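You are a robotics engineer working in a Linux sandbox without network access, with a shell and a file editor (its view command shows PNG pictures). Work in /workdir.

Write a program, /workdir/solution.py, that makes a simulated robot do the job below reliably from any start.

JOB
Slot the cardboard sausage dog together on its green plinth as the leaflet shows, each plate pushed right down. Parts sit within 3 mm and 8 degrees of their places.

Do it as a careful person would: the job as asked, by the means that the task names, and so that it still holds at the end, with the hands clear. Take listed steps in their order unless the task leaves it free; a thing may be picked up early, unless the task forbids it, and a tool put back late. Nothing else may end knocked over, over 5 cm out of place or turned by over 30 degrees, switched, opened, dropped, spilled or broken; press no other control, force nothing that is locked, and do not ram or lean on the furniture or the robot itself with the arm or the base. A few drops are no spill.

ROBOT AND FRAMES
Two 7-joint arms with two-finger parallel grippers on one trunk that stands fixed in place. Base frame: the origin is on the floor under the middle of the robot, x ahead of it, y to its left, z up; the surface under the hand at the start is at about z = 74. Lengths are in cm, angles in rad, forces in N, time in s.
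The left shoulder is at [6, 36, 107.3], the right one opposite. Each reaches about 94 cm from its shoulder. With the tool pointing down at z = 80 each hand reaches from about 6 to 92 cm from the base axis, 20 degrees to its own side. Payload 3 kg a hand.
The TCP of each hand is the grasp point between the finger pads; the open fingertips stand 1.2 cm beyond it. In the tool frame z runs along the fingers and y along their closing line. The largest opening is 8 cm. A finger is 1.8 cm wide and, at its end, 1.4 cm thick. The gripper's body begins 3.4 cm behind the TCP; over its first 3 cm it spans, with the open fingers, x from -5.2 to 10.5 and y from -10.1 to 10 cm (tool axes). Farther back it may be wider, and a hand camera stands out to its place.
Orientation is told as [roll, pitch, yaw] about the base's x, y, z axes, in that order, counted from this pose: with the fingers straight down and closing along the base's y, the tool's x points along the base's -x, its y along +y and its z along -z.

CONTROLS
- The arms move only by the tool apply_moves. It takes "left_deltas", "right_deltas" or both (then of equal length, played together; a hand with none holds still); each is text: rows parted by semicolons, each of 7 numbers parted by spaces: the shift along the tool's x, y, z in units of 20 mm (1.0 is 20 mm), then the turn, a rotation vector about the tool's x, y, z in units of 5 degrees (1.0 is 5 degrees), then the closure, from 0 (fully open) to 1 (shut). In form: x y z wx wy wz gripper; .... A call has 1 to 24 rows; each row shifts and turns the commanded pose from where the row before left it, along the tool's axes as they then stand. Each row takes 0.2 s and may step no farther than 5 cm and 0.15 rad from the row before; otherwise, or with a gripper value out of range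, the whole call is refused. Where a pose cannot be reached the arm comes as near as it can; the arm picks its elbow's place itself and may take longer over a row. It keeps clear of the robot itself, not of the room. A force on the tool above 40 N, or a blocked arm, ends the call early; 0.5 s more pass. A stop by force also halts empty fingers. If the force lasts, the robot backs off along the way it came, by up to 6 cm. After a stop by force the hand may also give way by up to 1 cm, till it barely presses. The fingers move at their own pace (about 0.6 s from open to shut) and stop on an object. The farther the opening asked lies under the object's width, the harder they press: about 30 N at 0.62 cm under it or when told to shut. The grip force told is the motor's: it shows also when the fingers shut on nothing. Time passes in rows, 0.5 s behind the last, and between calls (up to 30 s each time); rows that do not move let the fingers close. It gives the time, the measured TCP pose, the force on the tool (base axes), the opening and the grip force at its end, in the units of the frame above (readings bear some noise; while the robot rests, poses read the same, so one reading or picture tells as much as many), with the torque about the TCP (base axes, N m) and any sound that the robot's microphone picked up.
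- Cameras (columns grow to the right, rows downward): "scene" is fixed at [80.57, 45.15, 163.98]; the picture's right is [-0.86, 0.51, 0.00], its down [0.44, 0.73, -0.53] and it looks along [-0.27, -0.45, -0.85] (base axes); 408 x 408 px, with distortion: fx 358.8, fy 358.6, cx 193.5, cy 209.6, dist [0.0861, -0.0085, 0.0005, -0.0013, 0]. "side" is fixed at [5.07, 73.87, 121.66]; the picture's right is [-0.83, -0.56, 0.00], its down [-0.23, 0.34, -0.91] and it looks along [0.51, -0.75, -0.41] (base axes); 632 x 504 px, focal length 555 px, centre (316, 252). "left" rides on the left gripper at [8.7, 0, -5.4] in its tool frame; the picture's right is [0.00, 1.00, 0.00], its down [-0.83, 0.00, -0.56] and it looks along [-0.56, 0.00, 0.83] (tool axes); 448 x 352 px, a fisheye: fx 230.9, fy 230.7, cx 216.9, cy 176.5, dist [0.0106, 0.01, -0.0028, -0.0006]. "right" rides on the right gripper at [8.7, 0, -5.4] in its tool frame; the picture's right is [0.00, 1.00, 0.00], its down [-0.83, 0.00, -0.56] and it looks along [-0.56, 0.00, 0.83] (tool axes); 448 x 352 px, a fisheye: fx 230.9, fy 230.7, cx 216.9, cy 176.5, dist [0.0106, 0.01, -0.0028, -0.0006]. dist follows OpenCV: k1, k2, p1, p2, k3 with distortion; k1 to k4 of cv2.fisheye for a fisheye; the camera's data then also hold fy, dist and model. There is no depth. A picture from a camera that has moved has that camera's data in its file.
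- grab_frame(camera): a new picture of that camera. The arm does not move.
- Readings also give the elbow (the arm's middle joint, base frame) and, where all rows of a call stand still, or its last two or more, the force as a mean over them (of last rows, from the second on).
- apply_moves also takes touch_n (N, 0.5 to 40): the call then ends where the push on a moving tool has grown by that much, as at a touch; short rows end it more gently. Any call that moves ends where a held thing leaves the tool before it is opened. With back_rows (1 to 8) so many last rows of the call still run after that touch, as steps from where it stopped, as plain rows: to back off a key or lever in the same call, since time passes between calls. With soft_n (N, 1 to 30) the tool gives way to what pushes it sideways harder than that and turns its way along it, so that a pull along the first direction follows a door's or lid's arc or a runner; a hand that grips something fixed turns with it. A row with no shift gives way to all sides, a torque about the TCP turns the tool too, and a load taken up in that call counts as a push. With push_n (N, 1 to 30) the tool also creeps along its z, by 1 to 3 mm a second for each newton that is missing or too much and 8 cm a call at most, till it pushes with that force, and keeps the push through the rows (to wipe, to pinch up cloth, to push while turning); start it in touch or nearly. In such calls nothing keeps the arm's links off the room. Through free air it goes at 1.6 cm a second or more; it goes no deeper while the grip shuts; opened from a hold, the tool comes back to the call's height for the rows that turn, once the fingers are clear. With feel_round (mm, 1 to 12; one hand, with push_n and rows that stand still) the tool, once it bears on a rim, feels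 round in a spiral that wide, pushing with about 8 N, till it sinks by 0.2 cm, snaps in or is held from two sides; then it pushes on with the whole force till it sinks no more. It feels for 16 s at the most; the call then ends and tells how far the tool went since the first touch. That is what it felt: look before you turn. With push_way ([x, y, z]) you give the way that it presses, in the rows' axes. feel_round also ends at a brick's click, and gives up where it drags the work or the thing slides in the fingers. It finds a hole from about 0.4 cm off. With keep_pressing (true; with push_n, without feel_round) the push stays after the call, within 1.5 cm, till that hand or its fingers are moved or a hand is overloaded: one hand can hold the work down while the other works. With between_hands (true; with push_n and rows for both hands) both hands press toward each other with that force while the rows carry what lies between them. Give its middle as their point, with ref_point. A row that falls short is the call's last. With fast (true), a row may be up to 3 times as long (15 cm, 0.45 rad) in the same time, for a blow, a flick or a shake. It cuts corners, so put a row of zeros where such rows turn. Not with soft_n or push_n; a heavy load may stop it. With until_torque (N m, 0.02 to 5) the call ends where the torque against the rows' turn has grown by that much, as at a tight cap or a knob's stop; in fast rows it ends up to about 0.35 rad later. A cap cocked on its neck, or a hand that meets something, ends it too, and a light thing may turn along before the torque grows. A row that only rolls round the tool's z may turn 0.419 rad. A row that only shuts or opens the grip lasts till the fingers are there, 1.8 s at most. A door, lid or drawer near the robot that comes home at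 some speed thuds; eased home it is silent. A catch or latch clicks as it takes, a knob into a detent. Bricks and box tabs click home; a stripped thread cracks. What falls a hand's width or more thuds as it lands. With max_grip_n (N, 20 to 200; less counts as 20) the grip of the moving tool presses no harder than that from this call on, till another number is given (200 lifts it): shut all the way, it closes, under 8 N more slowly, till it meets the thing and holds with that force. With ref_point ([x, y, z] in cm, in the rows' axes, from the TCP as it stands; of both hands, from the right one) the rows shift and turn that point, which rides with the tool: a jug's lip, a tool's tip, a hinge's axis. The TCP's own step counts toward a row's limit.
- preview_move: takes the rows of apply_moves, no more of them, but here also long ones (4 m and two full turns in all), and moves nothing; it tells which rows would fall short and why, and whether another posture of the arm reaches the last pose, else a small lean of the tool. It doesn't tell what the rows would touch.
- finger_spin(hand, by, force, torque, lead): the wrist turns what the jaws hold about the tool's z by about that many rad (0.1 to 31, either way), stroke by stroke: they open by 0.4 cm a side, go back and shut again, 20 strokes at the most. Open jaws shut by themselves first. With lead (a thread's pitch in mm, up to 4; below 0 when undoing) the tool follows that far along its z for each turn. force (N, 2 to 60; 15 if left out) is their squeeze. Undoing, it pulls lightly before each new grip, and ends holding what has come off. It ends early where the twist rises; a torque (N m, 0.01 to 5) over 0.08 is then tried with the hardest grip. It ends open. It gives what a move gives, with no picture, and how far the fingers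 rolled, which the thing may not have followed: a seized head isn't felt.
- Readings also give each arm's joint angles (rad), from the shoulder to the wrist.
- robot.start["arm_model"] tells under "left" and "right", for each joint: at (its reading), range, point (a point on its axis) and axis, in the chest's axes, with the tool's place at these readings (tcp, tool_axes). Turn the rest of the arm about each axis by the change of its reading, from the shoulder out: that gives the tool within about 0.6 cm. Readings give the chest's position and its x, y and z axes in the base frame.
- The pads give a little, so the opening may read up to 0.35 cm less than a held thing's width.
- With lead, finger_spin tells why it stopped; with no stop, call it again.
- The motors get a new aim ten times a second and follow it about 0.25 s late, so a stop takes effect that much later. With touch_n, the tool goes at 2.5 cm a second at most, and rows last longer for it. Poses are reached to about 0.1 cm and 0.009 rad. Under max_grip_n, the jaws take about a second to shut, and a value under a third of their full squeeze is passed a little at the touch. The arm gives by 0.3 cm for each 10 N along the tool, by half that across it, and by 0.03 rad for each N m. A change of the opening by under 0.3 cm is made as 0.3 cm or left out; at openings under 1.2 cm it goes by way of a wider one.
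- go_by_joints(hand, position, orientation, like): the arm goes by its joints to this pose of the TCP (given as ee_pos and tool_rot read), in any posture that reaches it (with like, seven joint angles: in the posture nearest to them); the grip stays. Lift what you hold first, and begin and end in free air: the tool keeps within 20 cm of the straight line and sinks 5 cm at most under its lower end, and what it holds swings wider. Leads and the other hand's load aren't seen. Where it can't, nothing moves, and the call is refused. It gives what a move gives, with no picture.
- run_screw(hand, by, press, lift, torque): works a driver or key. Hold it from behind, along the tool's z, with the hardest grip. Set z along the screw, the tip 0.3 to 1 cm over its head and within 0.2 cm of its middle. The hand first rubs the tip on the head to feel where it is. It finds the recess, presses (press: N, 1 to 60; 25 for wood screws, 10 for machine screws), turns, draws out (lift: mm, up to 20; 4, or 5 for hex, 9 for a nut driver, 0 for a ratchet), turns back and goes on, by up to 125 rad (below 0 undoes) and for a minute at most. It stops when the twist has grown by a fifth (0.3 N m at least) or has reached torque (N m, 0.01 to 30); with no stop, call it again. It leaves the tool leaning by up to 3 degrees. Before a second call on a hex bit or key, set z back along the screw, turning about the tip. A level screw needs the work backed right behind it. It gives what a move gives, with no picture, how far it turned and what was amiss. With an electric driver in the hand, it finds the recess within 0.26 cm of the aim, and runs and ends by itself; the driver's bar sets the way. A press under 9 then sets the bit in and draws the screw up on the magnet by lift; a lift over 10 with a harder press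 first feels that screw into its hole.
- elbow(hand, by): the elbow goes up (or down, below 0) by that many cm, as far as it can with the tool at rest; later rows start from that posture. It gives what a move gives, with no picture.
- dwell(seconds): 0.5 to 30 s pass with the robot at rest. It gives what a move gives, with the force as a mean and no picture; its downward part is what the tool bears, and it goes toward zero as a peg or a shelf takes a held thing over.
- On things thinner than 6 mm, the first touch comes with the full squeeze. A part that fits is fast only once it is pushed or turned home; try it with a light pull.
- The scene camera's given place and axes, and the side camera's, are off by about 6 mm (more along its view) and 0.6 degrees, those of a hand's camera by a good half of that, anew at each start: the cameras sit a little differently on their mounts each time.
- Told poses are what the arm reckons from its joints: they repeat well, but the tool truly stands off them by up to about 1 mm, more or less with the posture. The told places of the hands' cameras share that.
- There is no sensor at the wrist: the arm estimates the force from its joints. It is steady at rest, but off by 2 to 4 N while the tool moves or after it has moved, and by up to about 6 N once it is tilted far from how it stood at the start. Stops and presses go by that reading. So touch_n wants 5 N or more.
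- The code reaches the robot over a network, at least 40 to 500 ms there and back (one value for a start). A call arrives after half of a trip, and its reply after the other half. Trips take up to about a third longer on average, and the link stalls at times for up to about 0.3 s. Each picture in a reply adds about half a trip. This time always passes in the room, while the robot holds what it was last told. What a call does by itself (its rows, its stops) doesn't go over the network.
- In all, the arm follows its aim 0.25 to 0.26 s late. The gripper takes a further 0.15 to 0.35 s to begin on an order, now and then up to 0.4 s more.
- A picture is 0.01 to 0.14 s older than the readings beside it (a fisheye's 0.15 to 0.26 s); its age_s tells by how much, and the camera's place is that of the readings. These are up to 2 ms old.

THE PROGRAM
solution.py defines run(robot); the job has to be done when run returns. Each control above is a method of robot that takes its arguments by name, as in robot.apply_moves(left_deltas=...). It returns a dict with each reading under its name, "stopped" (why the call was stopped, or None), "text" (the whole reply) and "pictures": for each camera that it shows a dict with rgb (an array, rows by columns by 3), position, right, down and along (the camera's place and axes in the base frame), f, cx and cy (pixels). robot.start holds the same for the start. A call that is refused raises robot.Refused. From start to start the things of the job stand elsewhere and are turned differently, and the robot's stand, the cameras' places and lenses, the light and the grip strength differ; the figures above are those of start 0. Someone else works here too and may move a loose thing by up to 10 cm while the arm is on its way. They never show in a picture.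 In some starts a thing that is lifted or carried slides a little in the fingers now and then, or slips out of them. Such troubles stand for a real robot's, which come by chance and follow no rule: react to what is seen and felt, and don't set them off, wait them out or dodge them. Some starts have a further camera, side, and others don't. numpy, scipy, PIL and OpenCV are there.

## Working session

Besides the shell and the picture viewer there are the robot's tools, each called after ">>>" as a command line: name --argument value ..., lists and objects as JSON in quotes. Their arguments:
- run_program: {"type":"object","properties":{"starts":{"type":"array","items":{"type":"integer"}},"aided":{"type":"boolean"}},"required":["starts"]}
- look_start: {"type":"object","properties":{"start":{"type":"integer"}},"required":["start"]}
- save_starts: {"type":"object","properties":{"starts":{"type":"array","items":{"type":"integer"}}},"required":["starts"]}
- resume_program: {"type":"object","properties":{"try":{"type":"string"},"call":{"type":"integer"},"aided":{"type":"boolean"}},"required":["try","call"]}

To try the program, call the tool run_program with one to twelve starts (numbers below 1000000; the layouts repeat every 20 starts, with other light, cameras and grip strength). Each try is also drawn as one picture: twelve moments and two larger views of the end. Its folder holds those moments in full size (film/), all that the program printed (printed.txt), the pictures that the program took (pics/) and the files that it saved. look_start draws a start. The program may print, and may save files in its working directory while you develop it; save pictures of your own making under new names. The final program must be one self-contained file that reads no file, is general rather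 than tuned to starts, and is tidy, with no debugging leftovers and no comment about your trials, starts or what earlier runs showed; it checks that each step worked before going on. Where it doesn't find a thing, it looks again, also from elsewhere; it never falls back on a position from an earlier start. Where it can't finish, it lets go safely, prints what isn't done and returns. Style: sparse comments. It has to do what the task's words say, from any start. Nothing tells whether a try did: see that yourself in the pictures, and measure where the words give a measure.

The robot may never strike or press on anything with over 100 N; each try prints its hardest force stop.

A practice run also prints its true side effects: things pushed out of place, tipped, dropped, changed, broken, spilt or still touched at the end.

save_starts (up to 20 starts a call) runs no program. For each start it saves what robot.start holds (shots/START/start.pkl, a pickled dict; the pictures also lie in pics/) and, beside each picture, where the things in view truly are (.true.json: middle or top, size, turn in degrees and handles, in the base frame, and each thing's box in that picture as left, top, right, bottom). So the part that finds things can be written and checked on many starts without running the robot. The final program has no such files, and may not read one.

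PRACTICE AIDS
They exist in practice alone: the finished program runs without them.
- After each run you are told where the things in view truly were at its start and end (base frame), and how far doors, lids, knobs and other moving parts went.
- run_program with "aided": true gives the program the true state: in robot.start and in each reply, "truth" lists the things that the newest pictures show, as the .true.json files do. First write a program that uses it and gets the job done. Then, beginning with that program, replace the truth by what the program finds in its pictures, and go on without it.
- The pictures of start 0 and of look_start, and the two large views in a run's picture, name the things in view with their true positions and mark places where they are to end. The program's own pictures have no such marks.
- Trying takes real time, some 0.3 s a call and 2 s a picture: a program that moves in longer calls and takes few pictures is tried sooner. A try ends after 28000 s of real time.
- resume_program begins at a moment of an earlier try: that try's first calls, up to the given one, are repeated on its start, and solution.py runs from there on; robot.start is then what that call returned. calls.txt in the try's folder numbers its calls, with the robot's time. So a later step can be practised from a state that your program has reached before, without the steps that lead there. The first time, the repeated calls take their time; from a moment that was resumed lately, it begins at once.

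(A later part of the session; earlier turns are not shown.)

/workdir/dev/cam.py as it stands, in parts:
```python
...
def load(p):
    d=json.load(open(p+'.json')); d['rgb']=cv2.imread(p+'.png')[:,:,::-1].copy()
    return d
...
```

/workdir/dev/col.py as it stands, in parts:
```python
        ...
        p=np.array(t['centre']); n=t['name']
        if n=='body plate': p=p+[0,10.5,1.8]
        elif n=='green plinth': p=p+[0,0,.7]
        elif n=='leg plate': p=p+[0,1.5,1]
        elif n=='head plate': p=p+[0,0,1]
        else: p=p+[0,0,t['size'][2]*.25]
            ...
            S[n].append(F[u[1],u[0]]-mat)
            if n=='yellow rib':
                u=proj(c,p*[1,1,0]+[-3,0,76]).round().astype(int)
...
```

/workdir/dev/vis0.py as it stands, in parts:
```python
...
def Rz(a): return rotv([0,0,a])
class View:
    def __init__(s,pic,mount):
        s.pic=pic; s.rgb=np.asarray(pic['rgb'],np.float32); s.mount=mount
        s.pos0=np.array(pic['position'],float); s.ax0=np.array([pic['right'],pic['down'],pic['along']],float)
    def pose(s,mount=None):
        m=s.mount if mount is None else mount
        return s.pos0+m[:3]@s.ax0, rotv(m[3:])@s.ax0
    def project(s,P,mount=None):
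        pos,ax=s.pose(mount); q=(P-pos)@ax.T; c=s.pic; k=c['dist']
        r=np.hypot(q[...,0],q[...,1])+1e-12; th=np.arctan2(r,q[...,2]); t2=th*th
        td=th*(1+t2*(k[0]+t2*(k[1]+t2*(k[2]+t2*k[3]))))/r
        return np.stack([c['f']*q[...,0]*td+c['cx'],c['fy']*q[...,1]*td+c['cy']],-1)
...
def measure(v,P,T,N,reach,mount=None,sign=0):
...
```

View /workdir/v.png

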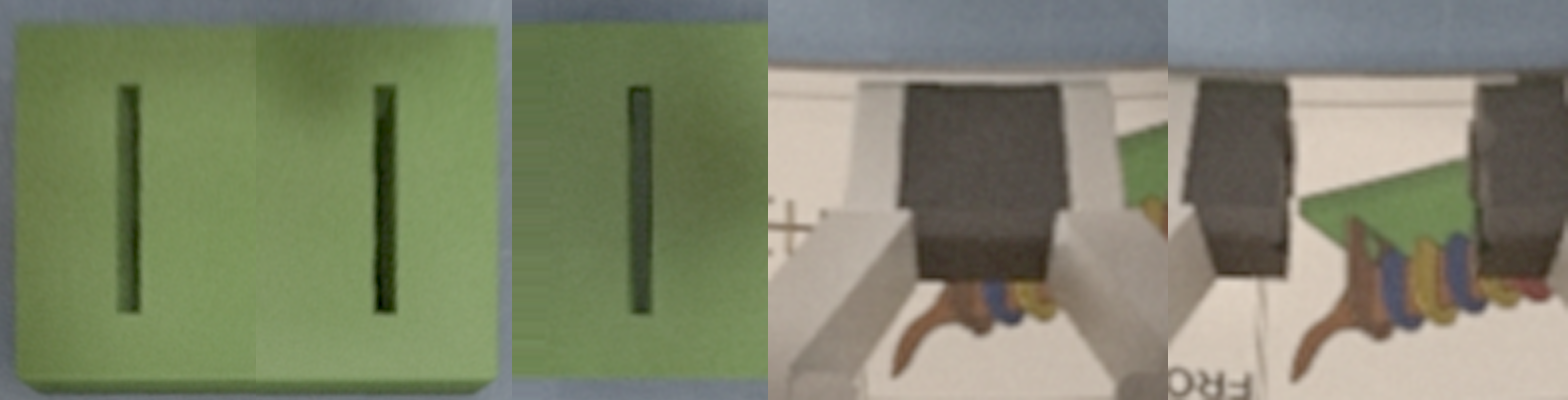

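```bash
cd /workdir/dev; cat > geo0.py <<'EOF'
from vis0 import *
import pickle
from cam import save
from scipy.optimize import least_squares
from scipy.interpolate import splprep,splev
np.set_printoptions(precision=3,suppress=True,linewidth=200)
log=pickle.load(open('../runs/003_start0/log.pkl','rb')); MT=pickle.load(open('mount0.pkl','rb'))
V=[View(l[4],MT[l[1]]) for l in log]
def frame(x): # u,v,w -> base
    R=Rz(x[3])@np.array([[1,0,0],[0,0,-1],[0,1,0.]]); return R,np.array(x[:3])
def samples(poly,slots,sw,st=.15,closed=True):
    P=[];N=[]
    for a,b in zip(poly,np.roll(poly,-1,0)):
        L=np.linalg.norm(b-a); n=max(1,round(L/st)); t=(b-a)/L
        for k in range(n): P.append(a+(b-a)*(k+.5)/n); N.append([-t[1],t[0]])
    P=np.array(P);N=np.array(N); keep=np.ones(len(P),bool)
    for u,e,m in slots: keep&=~((abs(P[:,0]-u)<.45)&((P[:,1]-e)*(m-e)>0))
    P=list(P[keep]);N=list(N[keep])
    for u,e,m in slots:
        for v in np.linspace(e+.25*np.sign(m-e),m-.45*np.sign(m-e),max(2,int(abs(m-e)/st)-3)):
            for s in (1,-1): P.append([u+s*sw/2,v]);N.append([-s,0])
        for d in (-.04,0,.04): P.append([u+d,e]);N.append([0,np.sign(m-e)])
    return np.array(P),np.array(N)
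def fit(views,make,x,sig,vmin,reaches=(5,3,2,1.5,1.5),vis=None):
    x=np.array(x,float); x0=x.copy()
    for reach in reaches:
        M=[]
        for v in views:
            R,o=frame(x); P,N=make(x[4:]); c=R.T@(v.pose()[0]-o)
            side=np.sum(N*(c[:2]-P),1)>0; w=np.sign(c[2])*np.where(side,-.2,.2)
            Pw=np.c_[P,w]@R.T+o; Nw=np.c_[N,0*w]@R.T; Tw=np.c_[-N[:,1],N[:,0],0*w]@R.T
            q,n,ok,b=measure(v,Pw,Tw,Nw,reach); ok&=vmin(P)&(abs(P[:,0]-c[0])<5)
            M.append((v,w,ok,q,n))
        def f(x):
            R,o=frame(x); P,N=make(x[4:])
            return np.concatenate([np.sum((v.project(np.c_[P,w]@R.T+o)-q)*n,1)[ok] for v,w,ok,q,n in M])
        x=least_squares(lambda x:np.r_[f(x),(x-x0)/sig*.2],x,loss='soft_l1',f_scale=.3).x
    return x,np.median(abs(f(x)))
B=np.array([(-18.5,6.2),(-18.4,6.7),(-18.0,7.05),(-17.3,7.2),(-16,7.3),(-15.2,7.4),(-14.6,7.7),(-14.2,8.2),(-13.3,8.8),(-12.4,9.15),(-11.7,9.2),(-11,8.95),(-10.2,8.3),(-9.6,7.5),(-8.9,6.45),(-8,5.35),(-7.3,4.75),(-6.4,4.35),(-5.2,4.2),(0,4.2),(6,4.2),(11,4.2),(12.5,4.2),(14,4.0),(15,3.9),(15.8,4.2),(16.5,4.9),(17.3,6.2),(18.0,7.1),(18.45,7.3),(18.5,6.6),(18.1,5.0),(17.5,3.8),(16.7,3.2),(15.5,2.6),(14.9,1.5),(14,0.4),(13.3,0),(12,0),(-6,0),(-7.3,0),(-8.2,0.5),(-9,1.3),(-10,2.6),(-11,3.6),(-12,4.15),(-14,4.6),(-16,4.85),(-17.5,5.05),(-18.1,5.5)])
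SL=np.array([(-17.3,6.1,7.2),(-14.9,6,7.4),(-11.7,6.5,9.2),(-8.9,3.9,6.1),(-6.5,2.2,0),(12.7,2.2,0)]+[(-4.1+2.4*k,2.3,4.2) for k in range(7)])
tn=np.roll(B,-1,0)-np.roll(B,1,0); nn=np.c_[-tn[:,1],tn[:,0]]; nn/=np.linalg.norm(nn,axis=1,keepdims=True)
P0,N0=samples(B,SL,.46)
# linear sensitivities
def lin(P0,N0):
    J=np.zeros((len(P0),2,len(B)+2*len(SL)+1))
    for i,(p,n) in enumerate(zip(P0,N0)):
        s=[k for k,(u,e,m) in enumerate(SL) if abs(p[0]-u)<.3 and (p[1]-e)*(m-e)>=0]
        if s:
            k=s[0]; J[i,0,len(B)+2*k]=1; J[i,1,len(B)+2*k+1]=1; J[i,0,-1]=-n[0]/2
        else:
            a=B;b=np.roll(B,-1,0); t=np.sum((p-a)*(b-a),1)/np.sum((b-a)**2,1); d=np.linalg.norm(a+t.clip(0,1)[:,None]*(b-a)-p,axis=1); k=d.argmin(); k2=(k+1)%len(B)
            J[i,:,k]=(1-t[k])*nn[k]; J[i,:,k2]=t[k]*nn[k2]
    return J
if __name__=='__main__':
    J=lin(P0,N0); n=J.shape[2]
    x,r=fit(V[:6],lambda y:(P0+J@y,N0),np.r_[49.15,3.4,75.2,np.radians(-89.6),np.zeros(n)],np.r_[1,1,.001,1,np.ones(n)*.3],lambda P:(P[:,1]>1.3)|(P[:,0]<-6.2)|(P[:,0]>12.4))
    print(x[:3],np.degrees(x[3]),r); y=x[4:]
    print([tuple(map(float,p.round(2))) for p in B+y[:len(B),None]*nn]); print((SL[:,:2]+y[len(B):-1].reshape(-1,2)).T,.46+y[-1])
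    th=np.linspace(0,2*np.pi,120,endpoint=False)[::-1]
    for name,i,x0,y0,w,h,e in (('muzzle',6,47.5,28,4.2,4,2),('nose',7,47.4,36.8,3,3,1.5),('yellow',8,54.9,28,5.4,5.8,2.9),('ear',9,54.8,36.8,3.6,6.4,3.4),('red',10,62.3,28.1,5.8,6.4,3.2),('collar',11,62.2,36.9,4.4,6.8,3.4),('head',12,69.7,28.1,6.2,5.4,1.9),('blue',27,47.7,-21.2,5,5.4,2.7),('yellow',26,47.7,-30,5.4,5.8,2.9),('ear',31,62.5,-21.2,3.6,6.4,3.4)):
        def make(y):
            p=2/y[2]; c,s=np.cos(th),np.sin(th)
            P=np.c_[y[0]/2*np.sign(c)*abs(c)**p,y[1]/2*(1+np.sign(s)*abs(s)**p)]
            t=np.roll(P,-1,0)-np.roll(P,1,0); N=np.c_[-t[:,1],t[:,0]]/np.linalg.norm(t,axis=1)[:,None]
            Q=[[s*y[4]/2,v] for s in (1,-1) for v in np.linspace(1.2,e-.2,6)]+[[d,y[3]] for d in (-.05,0,.05)]
            M=[[-s,0] for s in (1,-1) for v in range(6)]+[[0,-1]]*3
            if name=='head':
                for k in (1,-1):
                    Q+=[[k*y[5]+s*y[4]/2,v] for s in (1,-1) for v in np.linspace(3.3,4.1,6)]+[[k*y[5]+d,y[6]] for d in (-.05,0,.05)]
                    M+=[[-s,0] for s in (1,-1) for v in range(6)]+[[0,1]]*3
            return np.vstack([P,Q]),np.vstack([N,M])
        vm=(lambda P:(P[:,1]>1.1)&~((P[:,1]>4.2)&(abs(abs(P[:,0])-2)<.5))) if name=='head' else (lambda P:P[:,1]>1.1)
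        x,r=fit([V[i]],make,[x0-(.05 if y0>0 else .15),y0-.1,75,np.radians(-89.6),w,h,2.5,e,.46,2,2.9],np.array([1,1,.001,.0001,.01,.01,3,1,1,1,1]),vm)
        print(name,x[:2],x[4:],round(r,2))
    Lg=np.array([(-2.8,0),(-2.8,3),(-2.8,5.6),(-2.72,6.6),(-2.5,7.4),(-2.05,8.1),(-1.35,8.55),(-.5,8.75),(.5,8.75),(1.35,8.55),(2.05,8.1),(2.5,7.4),(2.72,6.6),(2.8,5.6),(2.8,3),(2.8,0),(1.15,0),(1.1,1.5),(.95,2.4),(.65,3),(-.65,3),(-.95,2.4),(-1.1,1.5),(-1.15,0)])
    B=Lg; SL=np.array([(0,6,8.8)]); tn=np.roll(B,-1,0)-np.roll(B,1,0); nn=np.c_[-tn[:,1],tn[:,0]]; nn/=np.linalg.norm(nn,axis=1,keepdims=True)
    P0,N0=samples(B,SL,.46); J=lin(P0,N0); n=J.shape[2]
    for i,x0,y0 in ((13,69.55,36.8),(33,69.7,-21.1)):
        x,r=fit([V[i]],lambda y:(P0+J@y,N0),np.r_[x0,y0,75,np.radians(-89.6),np.zeros(n)],np.r_[1,1,.001,.001,np.ones(n)*.2],lambda P:P[:,1]>1.2); y=x[4:]
        print(x[:2],r,[tuple(map(float,p.round(2))) for p in B+y[:len(B),None]*nn],SL[:,:2]+y[len(B):-1],.46+y[-1])
    # finger pads
    lg=pickle.load(open('../runs/005_start0/log.pkl','rb'))
    for i in (11,23):
        l=lg[i]; v=View(l[4],MT[l[1]]); R=l[3]; o=l[2]
        for nm,P,T,N in (('tip',[[.9,a,1.2] for a in (-.5,-.2,.2,.5)],[0,1,0],[0,0,1]),('y+',[[.9,.8,a] for a in (-.4,0,.4,.8)],[0,0,1],[0,1,0]),('y-',[[.9,-.8,a] for a in (-.4,0,.4,.8)],[0,0,1],[0,-1,0]),('back',[[-.9,a,-.9] for a in (-.4,-.2,.2,.4)],[0,1,0],[0,0,-1])):
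            P=np.array(P)@R.T+o; T=np.tile(R@T,(4,1)); N=np.tile(R@N,(4,1))
            q,n,ok,b=measure(v,P,T,N,8,sign=1); p=v.project(P); sc=np.sum((v.project(P+.1*N)-p)*n,1)*10
            print(l[1],nm,np.sum((q-p)*n,1)/sc)
EOF
python3 geo0.py
```

```text
[49.116  3.457 75.2  ] -89.81299933514279 0.13553198882182113
[(-18.57, 6.18), (-18.37, 6.68), (-17.91, 6.85), (-17.31, 7.31), (-15.99, 7.15), (-15.16, 7.28), (-14.51, 7.59), (-14.14, 8.13), (-13.29, 8.78), (-12.39, 9.1), (-11.73, 9.0), (-10.99, 8.97), (-10.1, 8.39), (-9.52, 7.56), (-8.87, 6.47), (-7.99, 5.36), (-7.25, 4.83), (-6.41, 4.31), (-5.2, 4.13), (0.0, 4.16), (6.0, 4.15), (11.0, 4.15), (12.5, 4.15), (14.0, 4.01), (15.0, 3.86), (15.82, 4.17), (16.62, 4.81), (17.37, 6.15), (18.06, 7.04), (18.53, 7.38), (18.55, 6.59), (18.15, 4.98), (17.55, 3.76), (16.72, 3.16), (15.56, 2.54), (14.9, 1.5), (14.03, 0.36), (13.31, -0.07), (12.0, 0.45), (-6.0, -0.02), (-7.31, -0.06), (-8.19, 0.52), (-8.99, 1.31), (-9.96, 2.63), (-10.97, 3.64), (-11.98, 4.21), (-14.0, 4.59), (-16.01, 4.79), (-17.53, 4.97), (-18.19, 5.42)]
[[-17.285 -14.879 -11.661  -8.838  -6.443  12.764  -4.05   -1.651   0.746   3.15    5.551   7.954  10.374]
 [  6.088   5.993   6.519   3.904   2.156   2.2     2.137   2.158   2.162   2.172   2.184   2.165   2.165]] 0.4702152245493039
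muzzle [47.291 27.928] [4.188 3.746 3.035 2.013 0.477 2.    2.9  ] 0.25
nose [47.183 36.702] [2.933 2.997 2.472 1.401 0.415 2.    2.9  ] 0.07
yellow [54.635 27.938] [5.319 5.81  2.519 2.957 0.433 2.    2.9  ] 0.13
ear [54.565 36.728] [3.521 6.383 2.53  3.493 0.455 2.    2.9  ] 0.13
red [61.984 27.954] [5.716 6.397 2.471 3.314 0.447 2.    2.9  ] 0.15
collar [61.889 36.754] [4.311 6.789 2.526 3.513 0.492 2.    2.9  ] 0.12
head [69.317 28.03 ] [6.137 5.398 2.384 2.226 0.46  1.966 3.208] 0.18
blue [ 47.608 -21.251] [4.999 5.059 2.882 2.609 0.493 2.    2.9  ] 0.17
yellow [ 47.496 -30.027] [5.393 5.578 2.585 2.927 0.475 2.    2.9  ] 0.28
ear [ 62.189 -21.139] [3.527 6.395 2.527 3.499 0.461 2.    2.9  ] 0.11
[69.754 36.797] 0.09636042547352727 [(-2.89, -0.05), (-2.85, 3.0), (-2.88, 5.6), (-2.81, 6.62), (-2.54, 7.42), (-1.96, 8.01), (-1.27, 8.37), (-0.47, 8.5), (0.47, 8.51), (1.27, 8.36), (1.94, 7.99), (2.53, 7.41), (2.79, 6.61), (2.84, 5.6), (2.85, 3.0), (2.87, -0.04), (1.0, -0.16), (1.09, 1.5), (0.82, 2.36), (0.58, 2.81), (-0.58, 2.82), (-0.83, 2.36), (-1.09, 1.5), (-1.1, -0.06)] [[-0.007  5.636]] 0.48779712999786107
[ 69.891 -21.07 ] 0.09113548338735124 [(-2.85, -0.03), (-2.85, 3.0), (-2.85, 5.6), (-2.83, 6.62), (-2.59, 7.44), (-2.02, 8.07), (-1.32, 8.48), (-0.49, 8.64), (0.49, 8.64), (1.31, 8.47), (2.01, 8.06), (2.58, 7.44), (2.8, 6.61), (2.84, 5.6), (2.84, 3.0), (2.85, -0.03), (1.03, -0.13), (1.08, 1.5), (0.89, 2.38), (0.64, 2.96), (-0.63, 2.95), (-0.88, 2.38), (-1.07, 1.5), (-1.1, -0.05)] [[-0.015  5.781]] 0.47956997535212426
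left tip [-0.199 -0.206 -0.217 -0.215]
left y+ [-0.006 -0.01  -0.007 -0.009]
left y- [0.052 0.045 0.056 0.046]
left back [0.117 0.146 0.11  0.096]
right tip [-0.068 -0.058 -0.026 -0.02 ]
right y+ [0.093 0.092 0.095 0.089]
right y- [-0.006  0.002 -0.005  0.002]
right back [0.118 0.139 0.103 0.088]/workdir/dev/geo0.py:63: RuntimeWarning: divide by zero encountered in power
  P=np.c_[y[0]/2*np.sign(c)*abs(c)**p,y[1]/2*(1+np.sign(s)*abs(s)**p)]
/workdir/dev/geo0.py:63: RuntimeWarning: invalid value encountered in multiply
  P=np.c_[y[0]/2*np.sign(c)*abs(c)**p,y[1]/2*(1+np.sign(s)*abs(s)**p)]
numpy/linalg/_linalg.py:2828: RuntimeWarning: overflow encountered in multiply
  s = (x.conj() * x).real
```

```bash
mkdir -p /workdir/src; cd /workdir/src; cat > a_shapes.py <<'EOF'
"""Slots the cardboard sausage dog together on its plinth. Lengths in cm, angles in rad."""
import cv2
import numpy as np
from scipy.ndimage import gaussian_filter1d
from scipy.optimize import least_squares
from scipy.spatial.transform import Rotation

UP = np.array([0.0, 0.0, 1.0])
THICK = 0.4
SLOT = 0.46


class Trouble(Exception):
    """A step that could not be done."""


# ---------------------------------------------------------------- poses

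def pose(p=(0, 0, 0), turn=(0, 0, 0)):
    T = np.eye(4)
    T[:3, :3] = Rotation.from_rotvec(turn).as_matrix()
    T[:3, 3] = p
    return T


def inv(T):
    return np.linalg.inv(T)


def carry(T, P):
    return np.asarray(P, float) @ T[:3, :3].T + T[:3, 3]


def turn_of(T):
    return Rotation.from_matrix(T[:3, :3]).as_rotvec()


def yaw_of(T):
    return np.arctan2(T[1, 0], T[0, 0])


def raised(T, dz):
    return pose(dz * UP) @ T


def flat(p, yaw):
    return pose(p, yaw * UP)


def upright(p, yaw):
    """A standing plate: x along its width, y up, z through it, origin in the middle of its foot."""
    return flat(p, yaw) @ pose(turn=(np.pi / 2, 0, 0))


def tool_down(p, yaw):
    return flat(p, yaw) @ np.diag([-1.0, 1.0, -1.0, 1.0])


def wrap(a):
    return (a + np.pi) % (2 * np.pi) - np.pi


# ---------------------------------------------------------------- the kit

# log(R/G), log(B/G) and log brightness against the blue mat, and their spreads
COLOURS = {
    'plinth': ((-0.15, -0.67, -0.2), (0.13, 0.22, 0.7)),
    'brown': ((0.66, -0.8, -0.7), (0.14, 0.25, 0.55)),
    'red': ((1.35, -0.45, -0.85), (0.3, 0.25, 0.6)),
    'yellow': ((0.38, -1.7, -0.4), (0.16, 0.5, 0.6)),
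    'blue': ((-0.25, 0.38, -0.7), (0.16, 0.15, 0.5)),
    'green': ((-0.42, -0.85, -0.9), (0.18, 0.28, 0.55)),
    'dark': ((0.45, -0.42, -1.4), (0.13, 0.2, 0.42)),
    'black': ((0.22, -0.22, -1.6), (0.12, 0.2, 0.45)),
    'cream': ((0.24, -0.42, 0.1), (0.07, 0.13, 0.45)),
}


class Plate:
    """A plate's shape: a clockwise outline and slots given as (x, y of the end, y of the mouth)."""
    RES = 0.02

    def __init__(self, name, colour, outline, slots):
        self.name, self.colour, self.slots = name, colour, slots
        self.outline = outline = np.array(outline, float)
        self.low = outline.min(0) - 0.1
        self.height = outline[:, 1].max()
        size = ((outline.max(0) + 0.1 - self.low) / self.RES).astype(int)
        self.mask = np.zeros(size[::-1], np.uint8)
        cv2.fillPoly(self.mask, [self.cell(outline)], 1)
        for x, end, mouth in slots:
            far = mouth + 3 * np.sign(mouth - end)
            a, b = self.cell([(x - SLOT / 2, end), (x + SLOT / 2, far)]).tolist()
            cv2.rectangle(self.mask, a, b, 0, -1)
        ring = np.vstack([outline, outline[:1]])
        arc = np.r_[0, np.cumsum(np.linalg.norm(np.diff(ring, axis=0), axis=1))]
        at = np.arange(0, arc[-1], 0.15)
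        self.rim = np.c_[np.interp(at, arc, ring[:, 0]), np.interp(at, arc, ring[:, 1])]
        along = np.roll(self.rim, -1, 0) - np.roll(self.rim, 1, 0)
        self.rim_normal = np.c_[-along[:, 1], along[:, 0]] / np.linalg.norm(along, axis=1)[:, None]
        self.plain = np.ones(len(at), bool)
        points, normals = [], []
        for x, end, mouth in slots:
            way = np.sign(mouth - end)
            self.plain &= (abs(self.rim[:, 0] - x) > 0.42) | ((self.rim[:, 1] - end) * way < 0)
            for y in np.arange(0.25, abs(mouth - end) - 0.4, 0.15):
                points += [(x + side * SLOT / 2, end + way * y) for side in (1, -1)]
                normals += [(-1, 0), (1, 0)]
            points += [(x - 0.04, end), (x + 0.04, end)]
            normals += [(0, way)] * 2
        self.points = np.vstack([self.rim[self.plain], points])
        self.normals = np.vstack([self.rim_normal[self.plain], normals])

    def cell(self, P):
        return np.round((np.asarray(P) - self.low) / self.RES).astype(np.int32)

    def covers(self, P):
        c = np.clip(self.cell(P), 0, np.array(self.mask.shape[::-1]) - 1)
        return self.mask[c[..., 1], c[..., 0]] > 0

    def hides(self, P, eye):
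        """Which points lie behind the plate, seen from eye; all in the plate's frame."""
        d = eye - P
        span = np.linalg.norm(d, axis=1)
        dz = np.where(abs(d[:, 2]) < 1e-6, 1e-6, d[:, 2])
        a, b = (-0.45 * THICK - P[:, 2]) / dz, (0.45 * THICK - P[:, 2]) / dz
        near, far = np.maximum(np.minimum(a, b), 0.1 / span), np.minimum(np.maximum(a, b), 1)
        t = near[:, None] + (far - near)[:, None] * np.linspace(0, 1, 12)
        return (far > near) & self.covers(P[:, None, :2] + t[..., None] * d[:, None, :2]).any(1)

    def edges(self, eye):
        """Points, tangents and outward directions of the silhouette seen from eye."""
        rim_seen = np.sum(self.normals * (eye[:2] - self.points), 1) > 0
        out = []
        for side in (1, -1):
            k = rim_seen != (side * eye[2] > THICK / 2)
            P, N, one = self.points[k], self.normals[k], np.ones(k.sum())
            out.append((np.c_[P, side * THICK / 2 * one], np.c_[-N[:, 1], N[:, 0], 0 * one], np.c_[N, side * one]))
        facing = np.sum(self.rim_normal * (eye[:2] - self.rim), 1) > 0
        k = (facing != np.roll(facing, 1)) & self.plain
        one = np.ones(k.sum())
        for z in (-0.09, -0.03, 0.03, 0.09):
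            out.append((np.c_[self.rim[k], z * one], np.outer(one, UP), np.c_[self.rim_normal[k], 0 * one]))
        return [np.vstack(x) for x in zip(*out)]


class Board:
    """The plinth's shape: x along its length, z up, origin in the middle of its top."""
    name, colour = 'plinth', 'plinth'
    HEIGHT = 1.4

    def __init__(self):
        rows = []
        for cx, hx, hy, step, out in ((0, 12.415, 4.44, 0.4, 1), (9.6, 0.285, 2.85, 0.15, -1),
                                      (-9.6, 0.285, 2.85, 0.15, -1)):
            for s in (1, -1):
                xs = np.arange(0.3 - hx, hx - 0.29, step) if out > 0 else (-0.1, -0.03, 0.03, 0.1)
                rows += [(cx + x, s * hy, 0, 1, 0, 0, 0, s * out, 0, out) for x in xs]
                rows += [(cx + s * hx, y, 0, 0, 1, 0, s * out, 0, 0, out)
                         for y in np.arange(0.3 - hy, hy - 0.29, step)]
        self.rows = np.array(rows, float)

    def hides(self, P, eye):
        return np.zeros(len(P), bool)

    def edges(self, eye):
        r = self.rows
        r = r[(r[:, 9] < 0) | (np.sum(r[:, 6:9] * (eye - r[:, :3]), 1) < -0.3)]
        return r[:, :3], r[:, 3:6], r[:, 6:9]


def oval(name, colour, width, height, depth, slots=()):
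    a = np.linspace(2 * np.pi, 0, 180, endpoint=False)
    x, y = (np.sign(c) * abs(c) ** 0.8 for c in (np.cos(a), np.sin(a)))
    return Plate(name, colour, np.c_[width / 2 * x, height / 2 * (1 + y)], [(0, depth, 0), *slots])


def mirrored(half):
    return [(-x, y) for x, y in half] + half[::-1]


PLINTH = Board()
LEG = Plate('leg plate', 'brown', mirrored([
    (0.62, 3.0), (0.88, 2.4), (1.07, 1.5), (1.1, 0), (2.8, 0), (2.8, 5.8), (2.75, 6.65), (2.52, 7.5),
    (1.98, 8.18), (1.28, 8.6), (0.48, 8.78)]), [(0, 5.8, 8.8)])
BODY = Plate('body plate', 'brown', [
    (-6.2, 9.1)], []) if False else None
RED = oval('red rib', 'red', 5.8, 6.4, 3.25)
YELLOW = oval('yellow rib', 'yellow', 5.4, 5.8, 2.95)
BLUE = oval('blue rib', 'blue', 5.0, 5.4, 2.75)
COLLAR = oval('collar', 'green', 4.4, 6.8, 3.45)
HEAD = oval('head plate', 'brown', 6.2, 5.4, 2.2, [(-2, 3.2, 4.8), (2, 3.2, 4.8)])
MUZZLE = oval('muzzle plate', 'cream', 4.2, 4.0, 2.05)
NOSE = oval('nose plate', 'black', 3.0, 3.0, 1.5)
EAR = oval('ear plate', 'dark', 3.6, 6.4, 3.45)
KIT = {LEG: 2, BODY: 1, RED: 2, YELLOW: 3, BLUE: 2, COLLAR: 1, HEAD: 1, MUZZLE: 1, NOSE: 1, EAR: 2}


class Part:
    """A thing at a pose; below the height sunk it is hidden in a groove."""

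    def __init__(self, shape, T, sunk=0.0):
        self.shape, self.T, self.sunk = shape, T, sunk

    @property
    def p(self):
        return self.T[:3, 3]
EOF
python3 - <<'EOF'
import textwrap
B=[(-18.57, 6.18), (-18.37, 6.68), (-17.91, 6.9), (-17.31, 7.02), (-15.99, 7.18), (-15.16, 7.31), (-14.51, 7.62), (-14.14, 8.15), (-13.29, 8.8), (-12.39, 9.13), (-11.73, 9.17), (-10.99, 9.0), (-10.1, 8.41), (-9.52, 7.58), (-8.87, 6.49), (-7.99, 5.38), (-7.25, 4.85), (-6.41, 4.34), (-5.2, 4.18), (12.5, 4.18), (14.0, 4.04), (15.0, 3.89), (15.82, 4.2), (16.62, 4.83), (17.37, 6.17), (18.06, 7.06), (18.53, 7.4), (18.55, 6.61), (18.15, 5.0), (17.55, 3.79), (16.72, 3.19), (15.56, 2.57), (14.9, 1.53), (14.03, 0.39), (13.31, 0), (-7.31, 0), (-8.19, 0.55), (-8.99, 1.34), (-9.96, 2.66), (-10.97, 3.67), (-11.98, 4.24), (-14.0, 4.62), (-16.01, 4.82), (-17.53, 5.0), (-18.19, 5.45)]
B=[(round(x-3.155,2),y) for x,y in B]
body=textwrap.fill(', '.join(f'({x},~{y})' for x,y in B),112,initial_indent='    ',subsequent_indent='    ').replace('~',' ')
s=open('/workdir/src/a_shapes.py').read()
s=s.replace("    (-6.2, 9.1)], []) if False else None", body+"""],
    [(-20.43, 6.12, 7.0), (-18.03, 6.02, 7.35), (-14.81, 6.54, 9.15), (-12.0, 3.93, 6.1), (-9.6, 2.2, 0),
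     (9.6, 2.2, 0), *((2.4 * k, 2.2, 4.2) for k in range(-3, 4))])""")
s=s.replace("""mirrored([
    (0.62, 3.0), (0.88, 2.4), (1.07, 1.5), (1.1, 0), (2.8, 0), (2.8, 5.8), (2.75, 6.65), (2.52, 7.5),
    (1.98, 8.18), (1.28, 8.6), (0.48, 8.78)])""","""mirrored([
    (0.62, 3.0), (0.88, 2.4), (1.07, 1.5), (1.1, 0), (2.8, 0), (2.8, 5.8), (2.75, 6.65), (2.52, 7.5),
    (1.98, 8.18), (1.28, 8.6), (0.48, 8.78)])""")
open('/workdir/src/a_shapes.py','w').write(s)
EOF
cat > b_vision.py <<'EOF'


# ---------------------------------------------------------------- seeing

def log_colour(rgb):
    x = np.log(np.maximum(rgb, 0) + 12.0)
    return np.stack([x[..., 0] - x[..., 1], x[..., 2] - x[..., 1], x.mean(-1)], -1)


class Camera:
    """What is learnt about a hand's camera: how it sits off its told place, and the mat's colour in it."""

    def __init__(self):
        self.mount = np.zeros(6)
        self.mat = None


class View:
    def __init__(self, picture, camera, tool, opening):
        self.picture, self.camera, self.tool, self.opening = picture, camera, tool, opening
        self.rgb = np.asarray(picture['rgb'], np.float32)
        self.told_eye = np.array(picture['position'], float)
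        self.told_axes = np.array([picture[k] for k in ('right', 'down', 'along')], float)
        self.colours = log_colour(cv2.GaussianBlur(self.rgb, (0, 0), 0.7))
        self.maps = {}
        c = self.colours
        mat = c[(c[..., 0] < -0.03) & (c[..., 1] > 0) & (c[..., 1] < 0.3) & (c[..., 2] > 3.9)]
        self.mat = np.median(mat, 0) if len(mat) > 4000 else camera.mat
        if self.mat is None:
            self.mat = np.array([-0.08, 0.06, np.median(c[..., 2])])
        if camera.mat is None and len(mat) > 4000:
            camera.mat = self.mat
        self.clear = self.clear_of_hand()

    @property
    def eye(self):
        return self.told_eye + self.camera.mount[:3] @ self.told_axes

    @property
    def axes(self):
        return Rotation.from_rotvec(self.camera.mount[3:]).as_matrix() @ self.told_axes

    def project(self, P):
        q = (P - self.eye) @ self.axes.T
        pic, k = self.picture, self.picture['dist']
        r = np.hypot(q[..., 0], q[..., 1]) + 1e-9
        a = np.minimum(np.arctan2(r, q[..., 2]), 1.5)
        a2 = a * a
        s = a * (1 + a2 * (k[0] + a2 * (k[1] + a2 * (k[2] + a2 * k[3])))) / r
        return np.stack([pic['f'] * q[..., 0] * s + pic['cx'], pic['fy'] * q[..., 1] * s + pic['cy']], -1)

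    def clear_of_hand(self):
        h, w = self.rgb.shape[:2]
        clear = np.zeros((h, w), np.float32)
        cv2.circle(clear, (w // 2, h // 2), int(0.53 * w), 1, -1)
        clear[:4] = clear[-24:] = clear[:, :4] = clear[:, -4:] = 0
        for side in (1, -1):
            for stations in (((1.35, -0.06, 1.6), (-1.1, -0.06, 1.9)), ((-0.6, 0.5, 1.9), (-3.6, 0.8, 3.4))):
                corners = [(x, side * (self.opening / 2 + y), z)
                           for z, *ys in stations for y in ys for x in (-1.15, 1.15)]
                hull = cv2.convexHull(self.project(carry(self.tool, corners)).round().astype(np.int32))
                cv2.fillConvexPoly(clear, hull, 0)
        return clear

    def like(self, colour):
        if colour not in self.maps:
            mean, spread = COLOURS[colour]
            d2 = np.sum(((self.colours - self.mat - mean) / spread) ** 2, -1)
            self.maps[colour] = (1 / (1 + (d2 / 5) ** 2)).astype(np.float32)
        return self.maps[colour]

    @staticmethod
    def sample(image, uv, how=cv2.INTER_LINEAR):
        grid = uv.astype(np.float32).reshape(-1, 2)
        n = len(grid)
        grid = np.vstack([grid, np.zeros((-n % 512 + 512, 2), np.float32)]).reshape(-1, 512, 2)
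        out = cv2.remap(image, grid, None, how, borderValue=0)
        return out.reshape(-1, *image.shape[2:])[:n].reshape(*uv.shape[:-1], *image.shape[2:])

    def outline(self, part, others=()):
        """The part's silhouette points that should show: in its own frame, in the picture, and their normals."""
        P, T, N = part.shape.edges(carry(inv(part.T), self.eye))
        keep = P[:, 1] > part.sunk if part.sunk else np.ones(len(P), bool)
        P, T, N = P[keep], T[keep], N[keep]
        uv = self.project(carry(part.T, P))
        t = self.project(carry(part.T, P + 0.01 * T)) - uv
        length = np.linalg.norm(t, axis=1) + 1e-9
        n = np.c_[-t[:, 1], t[:, 0]] / length[:, None]
        n *= np.sign(np.sum(n * (self.project(carry(part.T, P + 0.01 * N)) - uv), 1))[:, None]
        keep = (self.sample(self.clear, uv) > 0.99) & (length > 0.015)
        beside = carry(part.T, P + 0.04 * N)
        for other in (part, *(o for o in others if o is not part)):
            back = inv(other.T)
            keep &= ~other.shape.hides(carry(back, beside), carry(back, self.eye))
        return P[keep], uv[keep], n[keep]

    def find_edges(self, uv, n, reach, colour=None, sign=0):
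        """The offset of the best colour step along each normal, and whether there is one."""
        d = np.arange(-reach - 3, reach + 3.01, 0.5)
        line = uv[:, None] + d[None, :, None] * n[:, None]
        t = np.c_[-n[:, 1], n[:, 0]][:, None]
        profile = sum(self.sample(self.rgb, line + k * t, cv2.INTER_CUBIC) for k in (-0.8, 0, 0.8)) / 3
        slope = 2 * gaussian_filter1d(profile, 1.4, axis=1, order=1)
        step = np.linalg.norm(slope, axis=2)
        good = (abs(d) <= reach) & (step > 2.5) & (step >= np.roll(step, 1, 1)) & (step > np.roll(step, -1, 1))
        score = np.sqrt(step) * np.exp(-0.5 * (d / reach) ** 2)
        if sign:
            good &= sign * slope.sum(2) > 0
        if colour:
            like = self.sample(self.like(colour), line)
            inner, outer = np.roll(like, 4, 1), np.roll(like, -4, 1)
            good &= inner > 0.2
            score *= inner * (1.3 - outer)
            if colour == 'plinth':
                good &= (outer < 0.3) | (slope.sum(2) < 0)
        i, rows = np.clip((score * good).argmax(1), 1, len(d) - 2), np.arange(len(uv))
        a, b, c = (step[rows, i + k] for k in (-1, 0, 1))
        return d[i] + 0.25 * (a - c) / np.minimum(a - 2 * b + c, -1e-6), good[rows, i]

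    def match(self, part, others, reach):
        """Silhouette points, the picture's edges next to them, their normals, and how many should show."""
        P, uv, n = self.outline(part, others)
        if not len(P):
            return P, uv, n, 0
        offset, ok = self.find_edges(uv, n, reach, part.shape.colour)
        return P[ok], (uv + offset[:, None] * n)[ok], n[ok], len(P)


def misfit(view, T, match):
    P, uv, n, _ = match
    return np.sum((view.project(carry(T, P)) - uv) * n, 1)


def agreement(views, part, others=()):
    """The share of the part's silhouette that the pictures bear out."""
    matches = [v.match(part, others, 2) for v in views]
    hits = sum(np.sum(abs(misfit(v, part.T, m)) < 1.0) for v, m in zip(views, matches))
    return hits / max(sum(m[3] for m in matches), 25)


def fit(views, part, spread, others=(), reaches=(5, 3, 2, 1.5), pivot=(0, 0, 0)):
    """Moves the part onto the pictures' edges; spread is the freedom of its own three shifts and turns."""
    start, spread, x = part.T @ pose(pivot), np.array(spread, float), np.zeros(6)

    def placed(x):
        return start @ pose(x[:3] * spread[:3], x[3:] * spread[3:]) @ pose(-np.array(pivot))

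    for reach in reaches:
        matches = [v.match(part, others, reach) for v in views]

        def errors(x):
            T = placed(x)
            return np.concatenate([misfit(v, T, m) for v, m in zip(views, matches)])

        for _ in range(4):
            r = errors(x)
            J = np.stack([(errors(x + 1e-3 * e) - r) / 1e-3 for e in np.eye(6)], 1)
            w = 1.5 / (1 + (r / (0.3 * reach)) ** 2)
            x = x - np.linalg.solve(J.T @ (J * w[:, None]) + np.eye(6), J.T @ (w * r) + x)
        part.T = placed(x)
    return agreement(views, part, others)
EOF
cat > d_arm.py <<'EOF'


# ---------------------------------------------------------------- moving

class Arm:
    def __init__(self, robot, side):
        self.robot, self.side = robot, side
        self.sign = 1 if side == 'left' else -1
        self.camera = Camera()
        self.read(robot.start)
        self.aim = self.T
        self.closure = float(np.clip(1 - self.opening / 8, 0, 1))
        model = robot.start['arm_model'][side]
        self.shoulder = np.array(model['point'][0]) + robot.start['chest position']

    def read(self, reply):
        self.reply = reply
        self.T = tool_down(reply[self.side + '_ee_pos'], 0)
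        self.T[:3, :3] = Rotation.from_euler('xyz', reply[self.side + '_tool_rot']).as_matrix() @ self.T[:3, :3]
        self.force = np.array(reply[self.side + '_contact_force'])
        self.opening = reply[self.side + '_gripper_width']
        self.joints = np.array(reply[self.side + '_joint angles'])

    @property
    def p(self):
        return self.T[:3, 3]

    def stretch(self, T):
        """How far the wrist would be from the shoulder; the arm is straight at 72."""
        d = carry(inv(T), self.shoulder) + 20.7 * UP
        return np.hypot(d[2], np.hypot(d[0], d[1]) - 8.8)

    def steps(self, goals, stride):
        """Poses from the present aim through the goals; the wrist turns the way that its joint allows."""
        T, out = self.aim, []
        middle = -self.sign * 1.1
        for goal in goals:
            a, b = (middle + wrap(yaw_of(X) + np.pi - middle) for X in (T, goal))
            lean = turn_of(inv(T) @ pose(turn=(a - b) * UP) @ goal)
            shift = goal[:3, 3] - T[:3, 3]
            n = int(max(np.linalg.norm(shift) / stride, (abs(b - a) + np.linalg.norm(lean)) / 0.14)) + 1
            for k in np.arange(1, n + 1) / n:
                X = pose(turn=k * (b - a) * UP) @ T @ pose(turn=k * lean)
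                X[:3, 3] = T[:3, 3] + k * shift
                out.append(X)
            T = goal
        return out

    def move(self, *goals, stride=4.0, rest=0, **options):
        """Goes through the goals; tells whether it got there without a stop."""
        path = self.steps(goals, stride)
        path += [path[-1] if path else self.aim] * rest
        for i in range(0, len(path), 24):
            rows = []
            for T in path[i:i + 24]:
                d = inv(self.aim) @ T
                rows.append(' '.join(f'{v:.5f}' for v in (*d[:3, 3] / 2, *np.degrees(turn_of(d)) / 5, self.closure)))
                self.aim = T
            self.read(self.robot.apply_moves(**{self.side + '_deltas': '; '.join(rows)}, **options))
            if self.reply['stopped'] or any('out of reach' in key for key in self.reply):
                self.aim = self.T
                return False
        return True

    def set_opening(self, width, **options):
        self.closure = 1 - width / 8
        self.move(rest=2, **options)

    def look(self):
        picture = self.robot.grab_frame(camera=self.side)['pictures'][self.side]
        return View(picture, self.camera, self.T, self.opening)
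EOF
cat > ../dev/t_survey.py <<'EOF'
import pickle
def run(robot):
    arms=[Arm(robot,'left'),Arm(robot,'right')]
    P=np.array([t for t in robot.start['truth'] if 'plinth' in t['name']][0]['centre'])
    log=[]
    def shot(A,T,tag):
        if not A.move(T,rest=1): print('short',tag,A.reply['text'][-400:])
        v=A.look(); log.append((tag,A.side,v.picture,v.tool,v.opening))
    for A in arms: shot(A,tool_down([46,A.sign*28+4,102],0),'over')
    for A in arms:
        for dx in (-22,-10): shot(A,tool_down([P[0]+dx,P[1]+29*A.sign,96],0),'rack')
        shot(A,tool_down([44,P[1]+8*A.sign,93],0),'body')
        c=P.copy(); d=c[:2]-A.shoulder[:2]; c[:2]=A.shoulder[:2]+d*min(1,73/np.linalg.norm(d))
        for yaw,z in ((-90,93),(-45,90),(45,90)): shot(A,tool_down([*c[:2],z],np.radians(yaw)*A.sign),'cal')
        A.closure=1
        shot(A,tool_down([P[0]-6,P[1],82],0),'cal')
        A.closure=0
        A.move(raised(A.aim,14),tool_down([46,A.sign*38,102],0))
    pickle.dump((log,robot.start['truth']),open('log.pkl','wb'))
EOF
cat > ../dev/mk.sh <<'EOF'
#!/bin/bash
cd /workdir; cat src/*.py > dev/lib.py; cat src/*.py "$@" > solution.py; python3 -c "import solution"
EOF
chmod +x ../dev/mk.sh; ../dev/mk.sh dev/t_survey.py; cd ../dev; python3 -c "
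from lib import *
for s in KIT: print(s.name, s.covers(s.points-.06*s.normals).mean().round(2), s.covers(s.points+.06*s.normals).mean().round(2),len(s.points))"
```

```text
leg plate 1.0 0.0 242
body plate 1.0 0.0 773
red rib 1.0 0.0 166
yellow rib 1.0 0.0 151
blue rib 1.0 0.0 140
collar 1.0 0.0 159
head plate 1.0 0.0 163
muzzle plate 1.0 0.0 106
nose plate 1.0 0.0 74
ear plate 1.0 0.0 145
```

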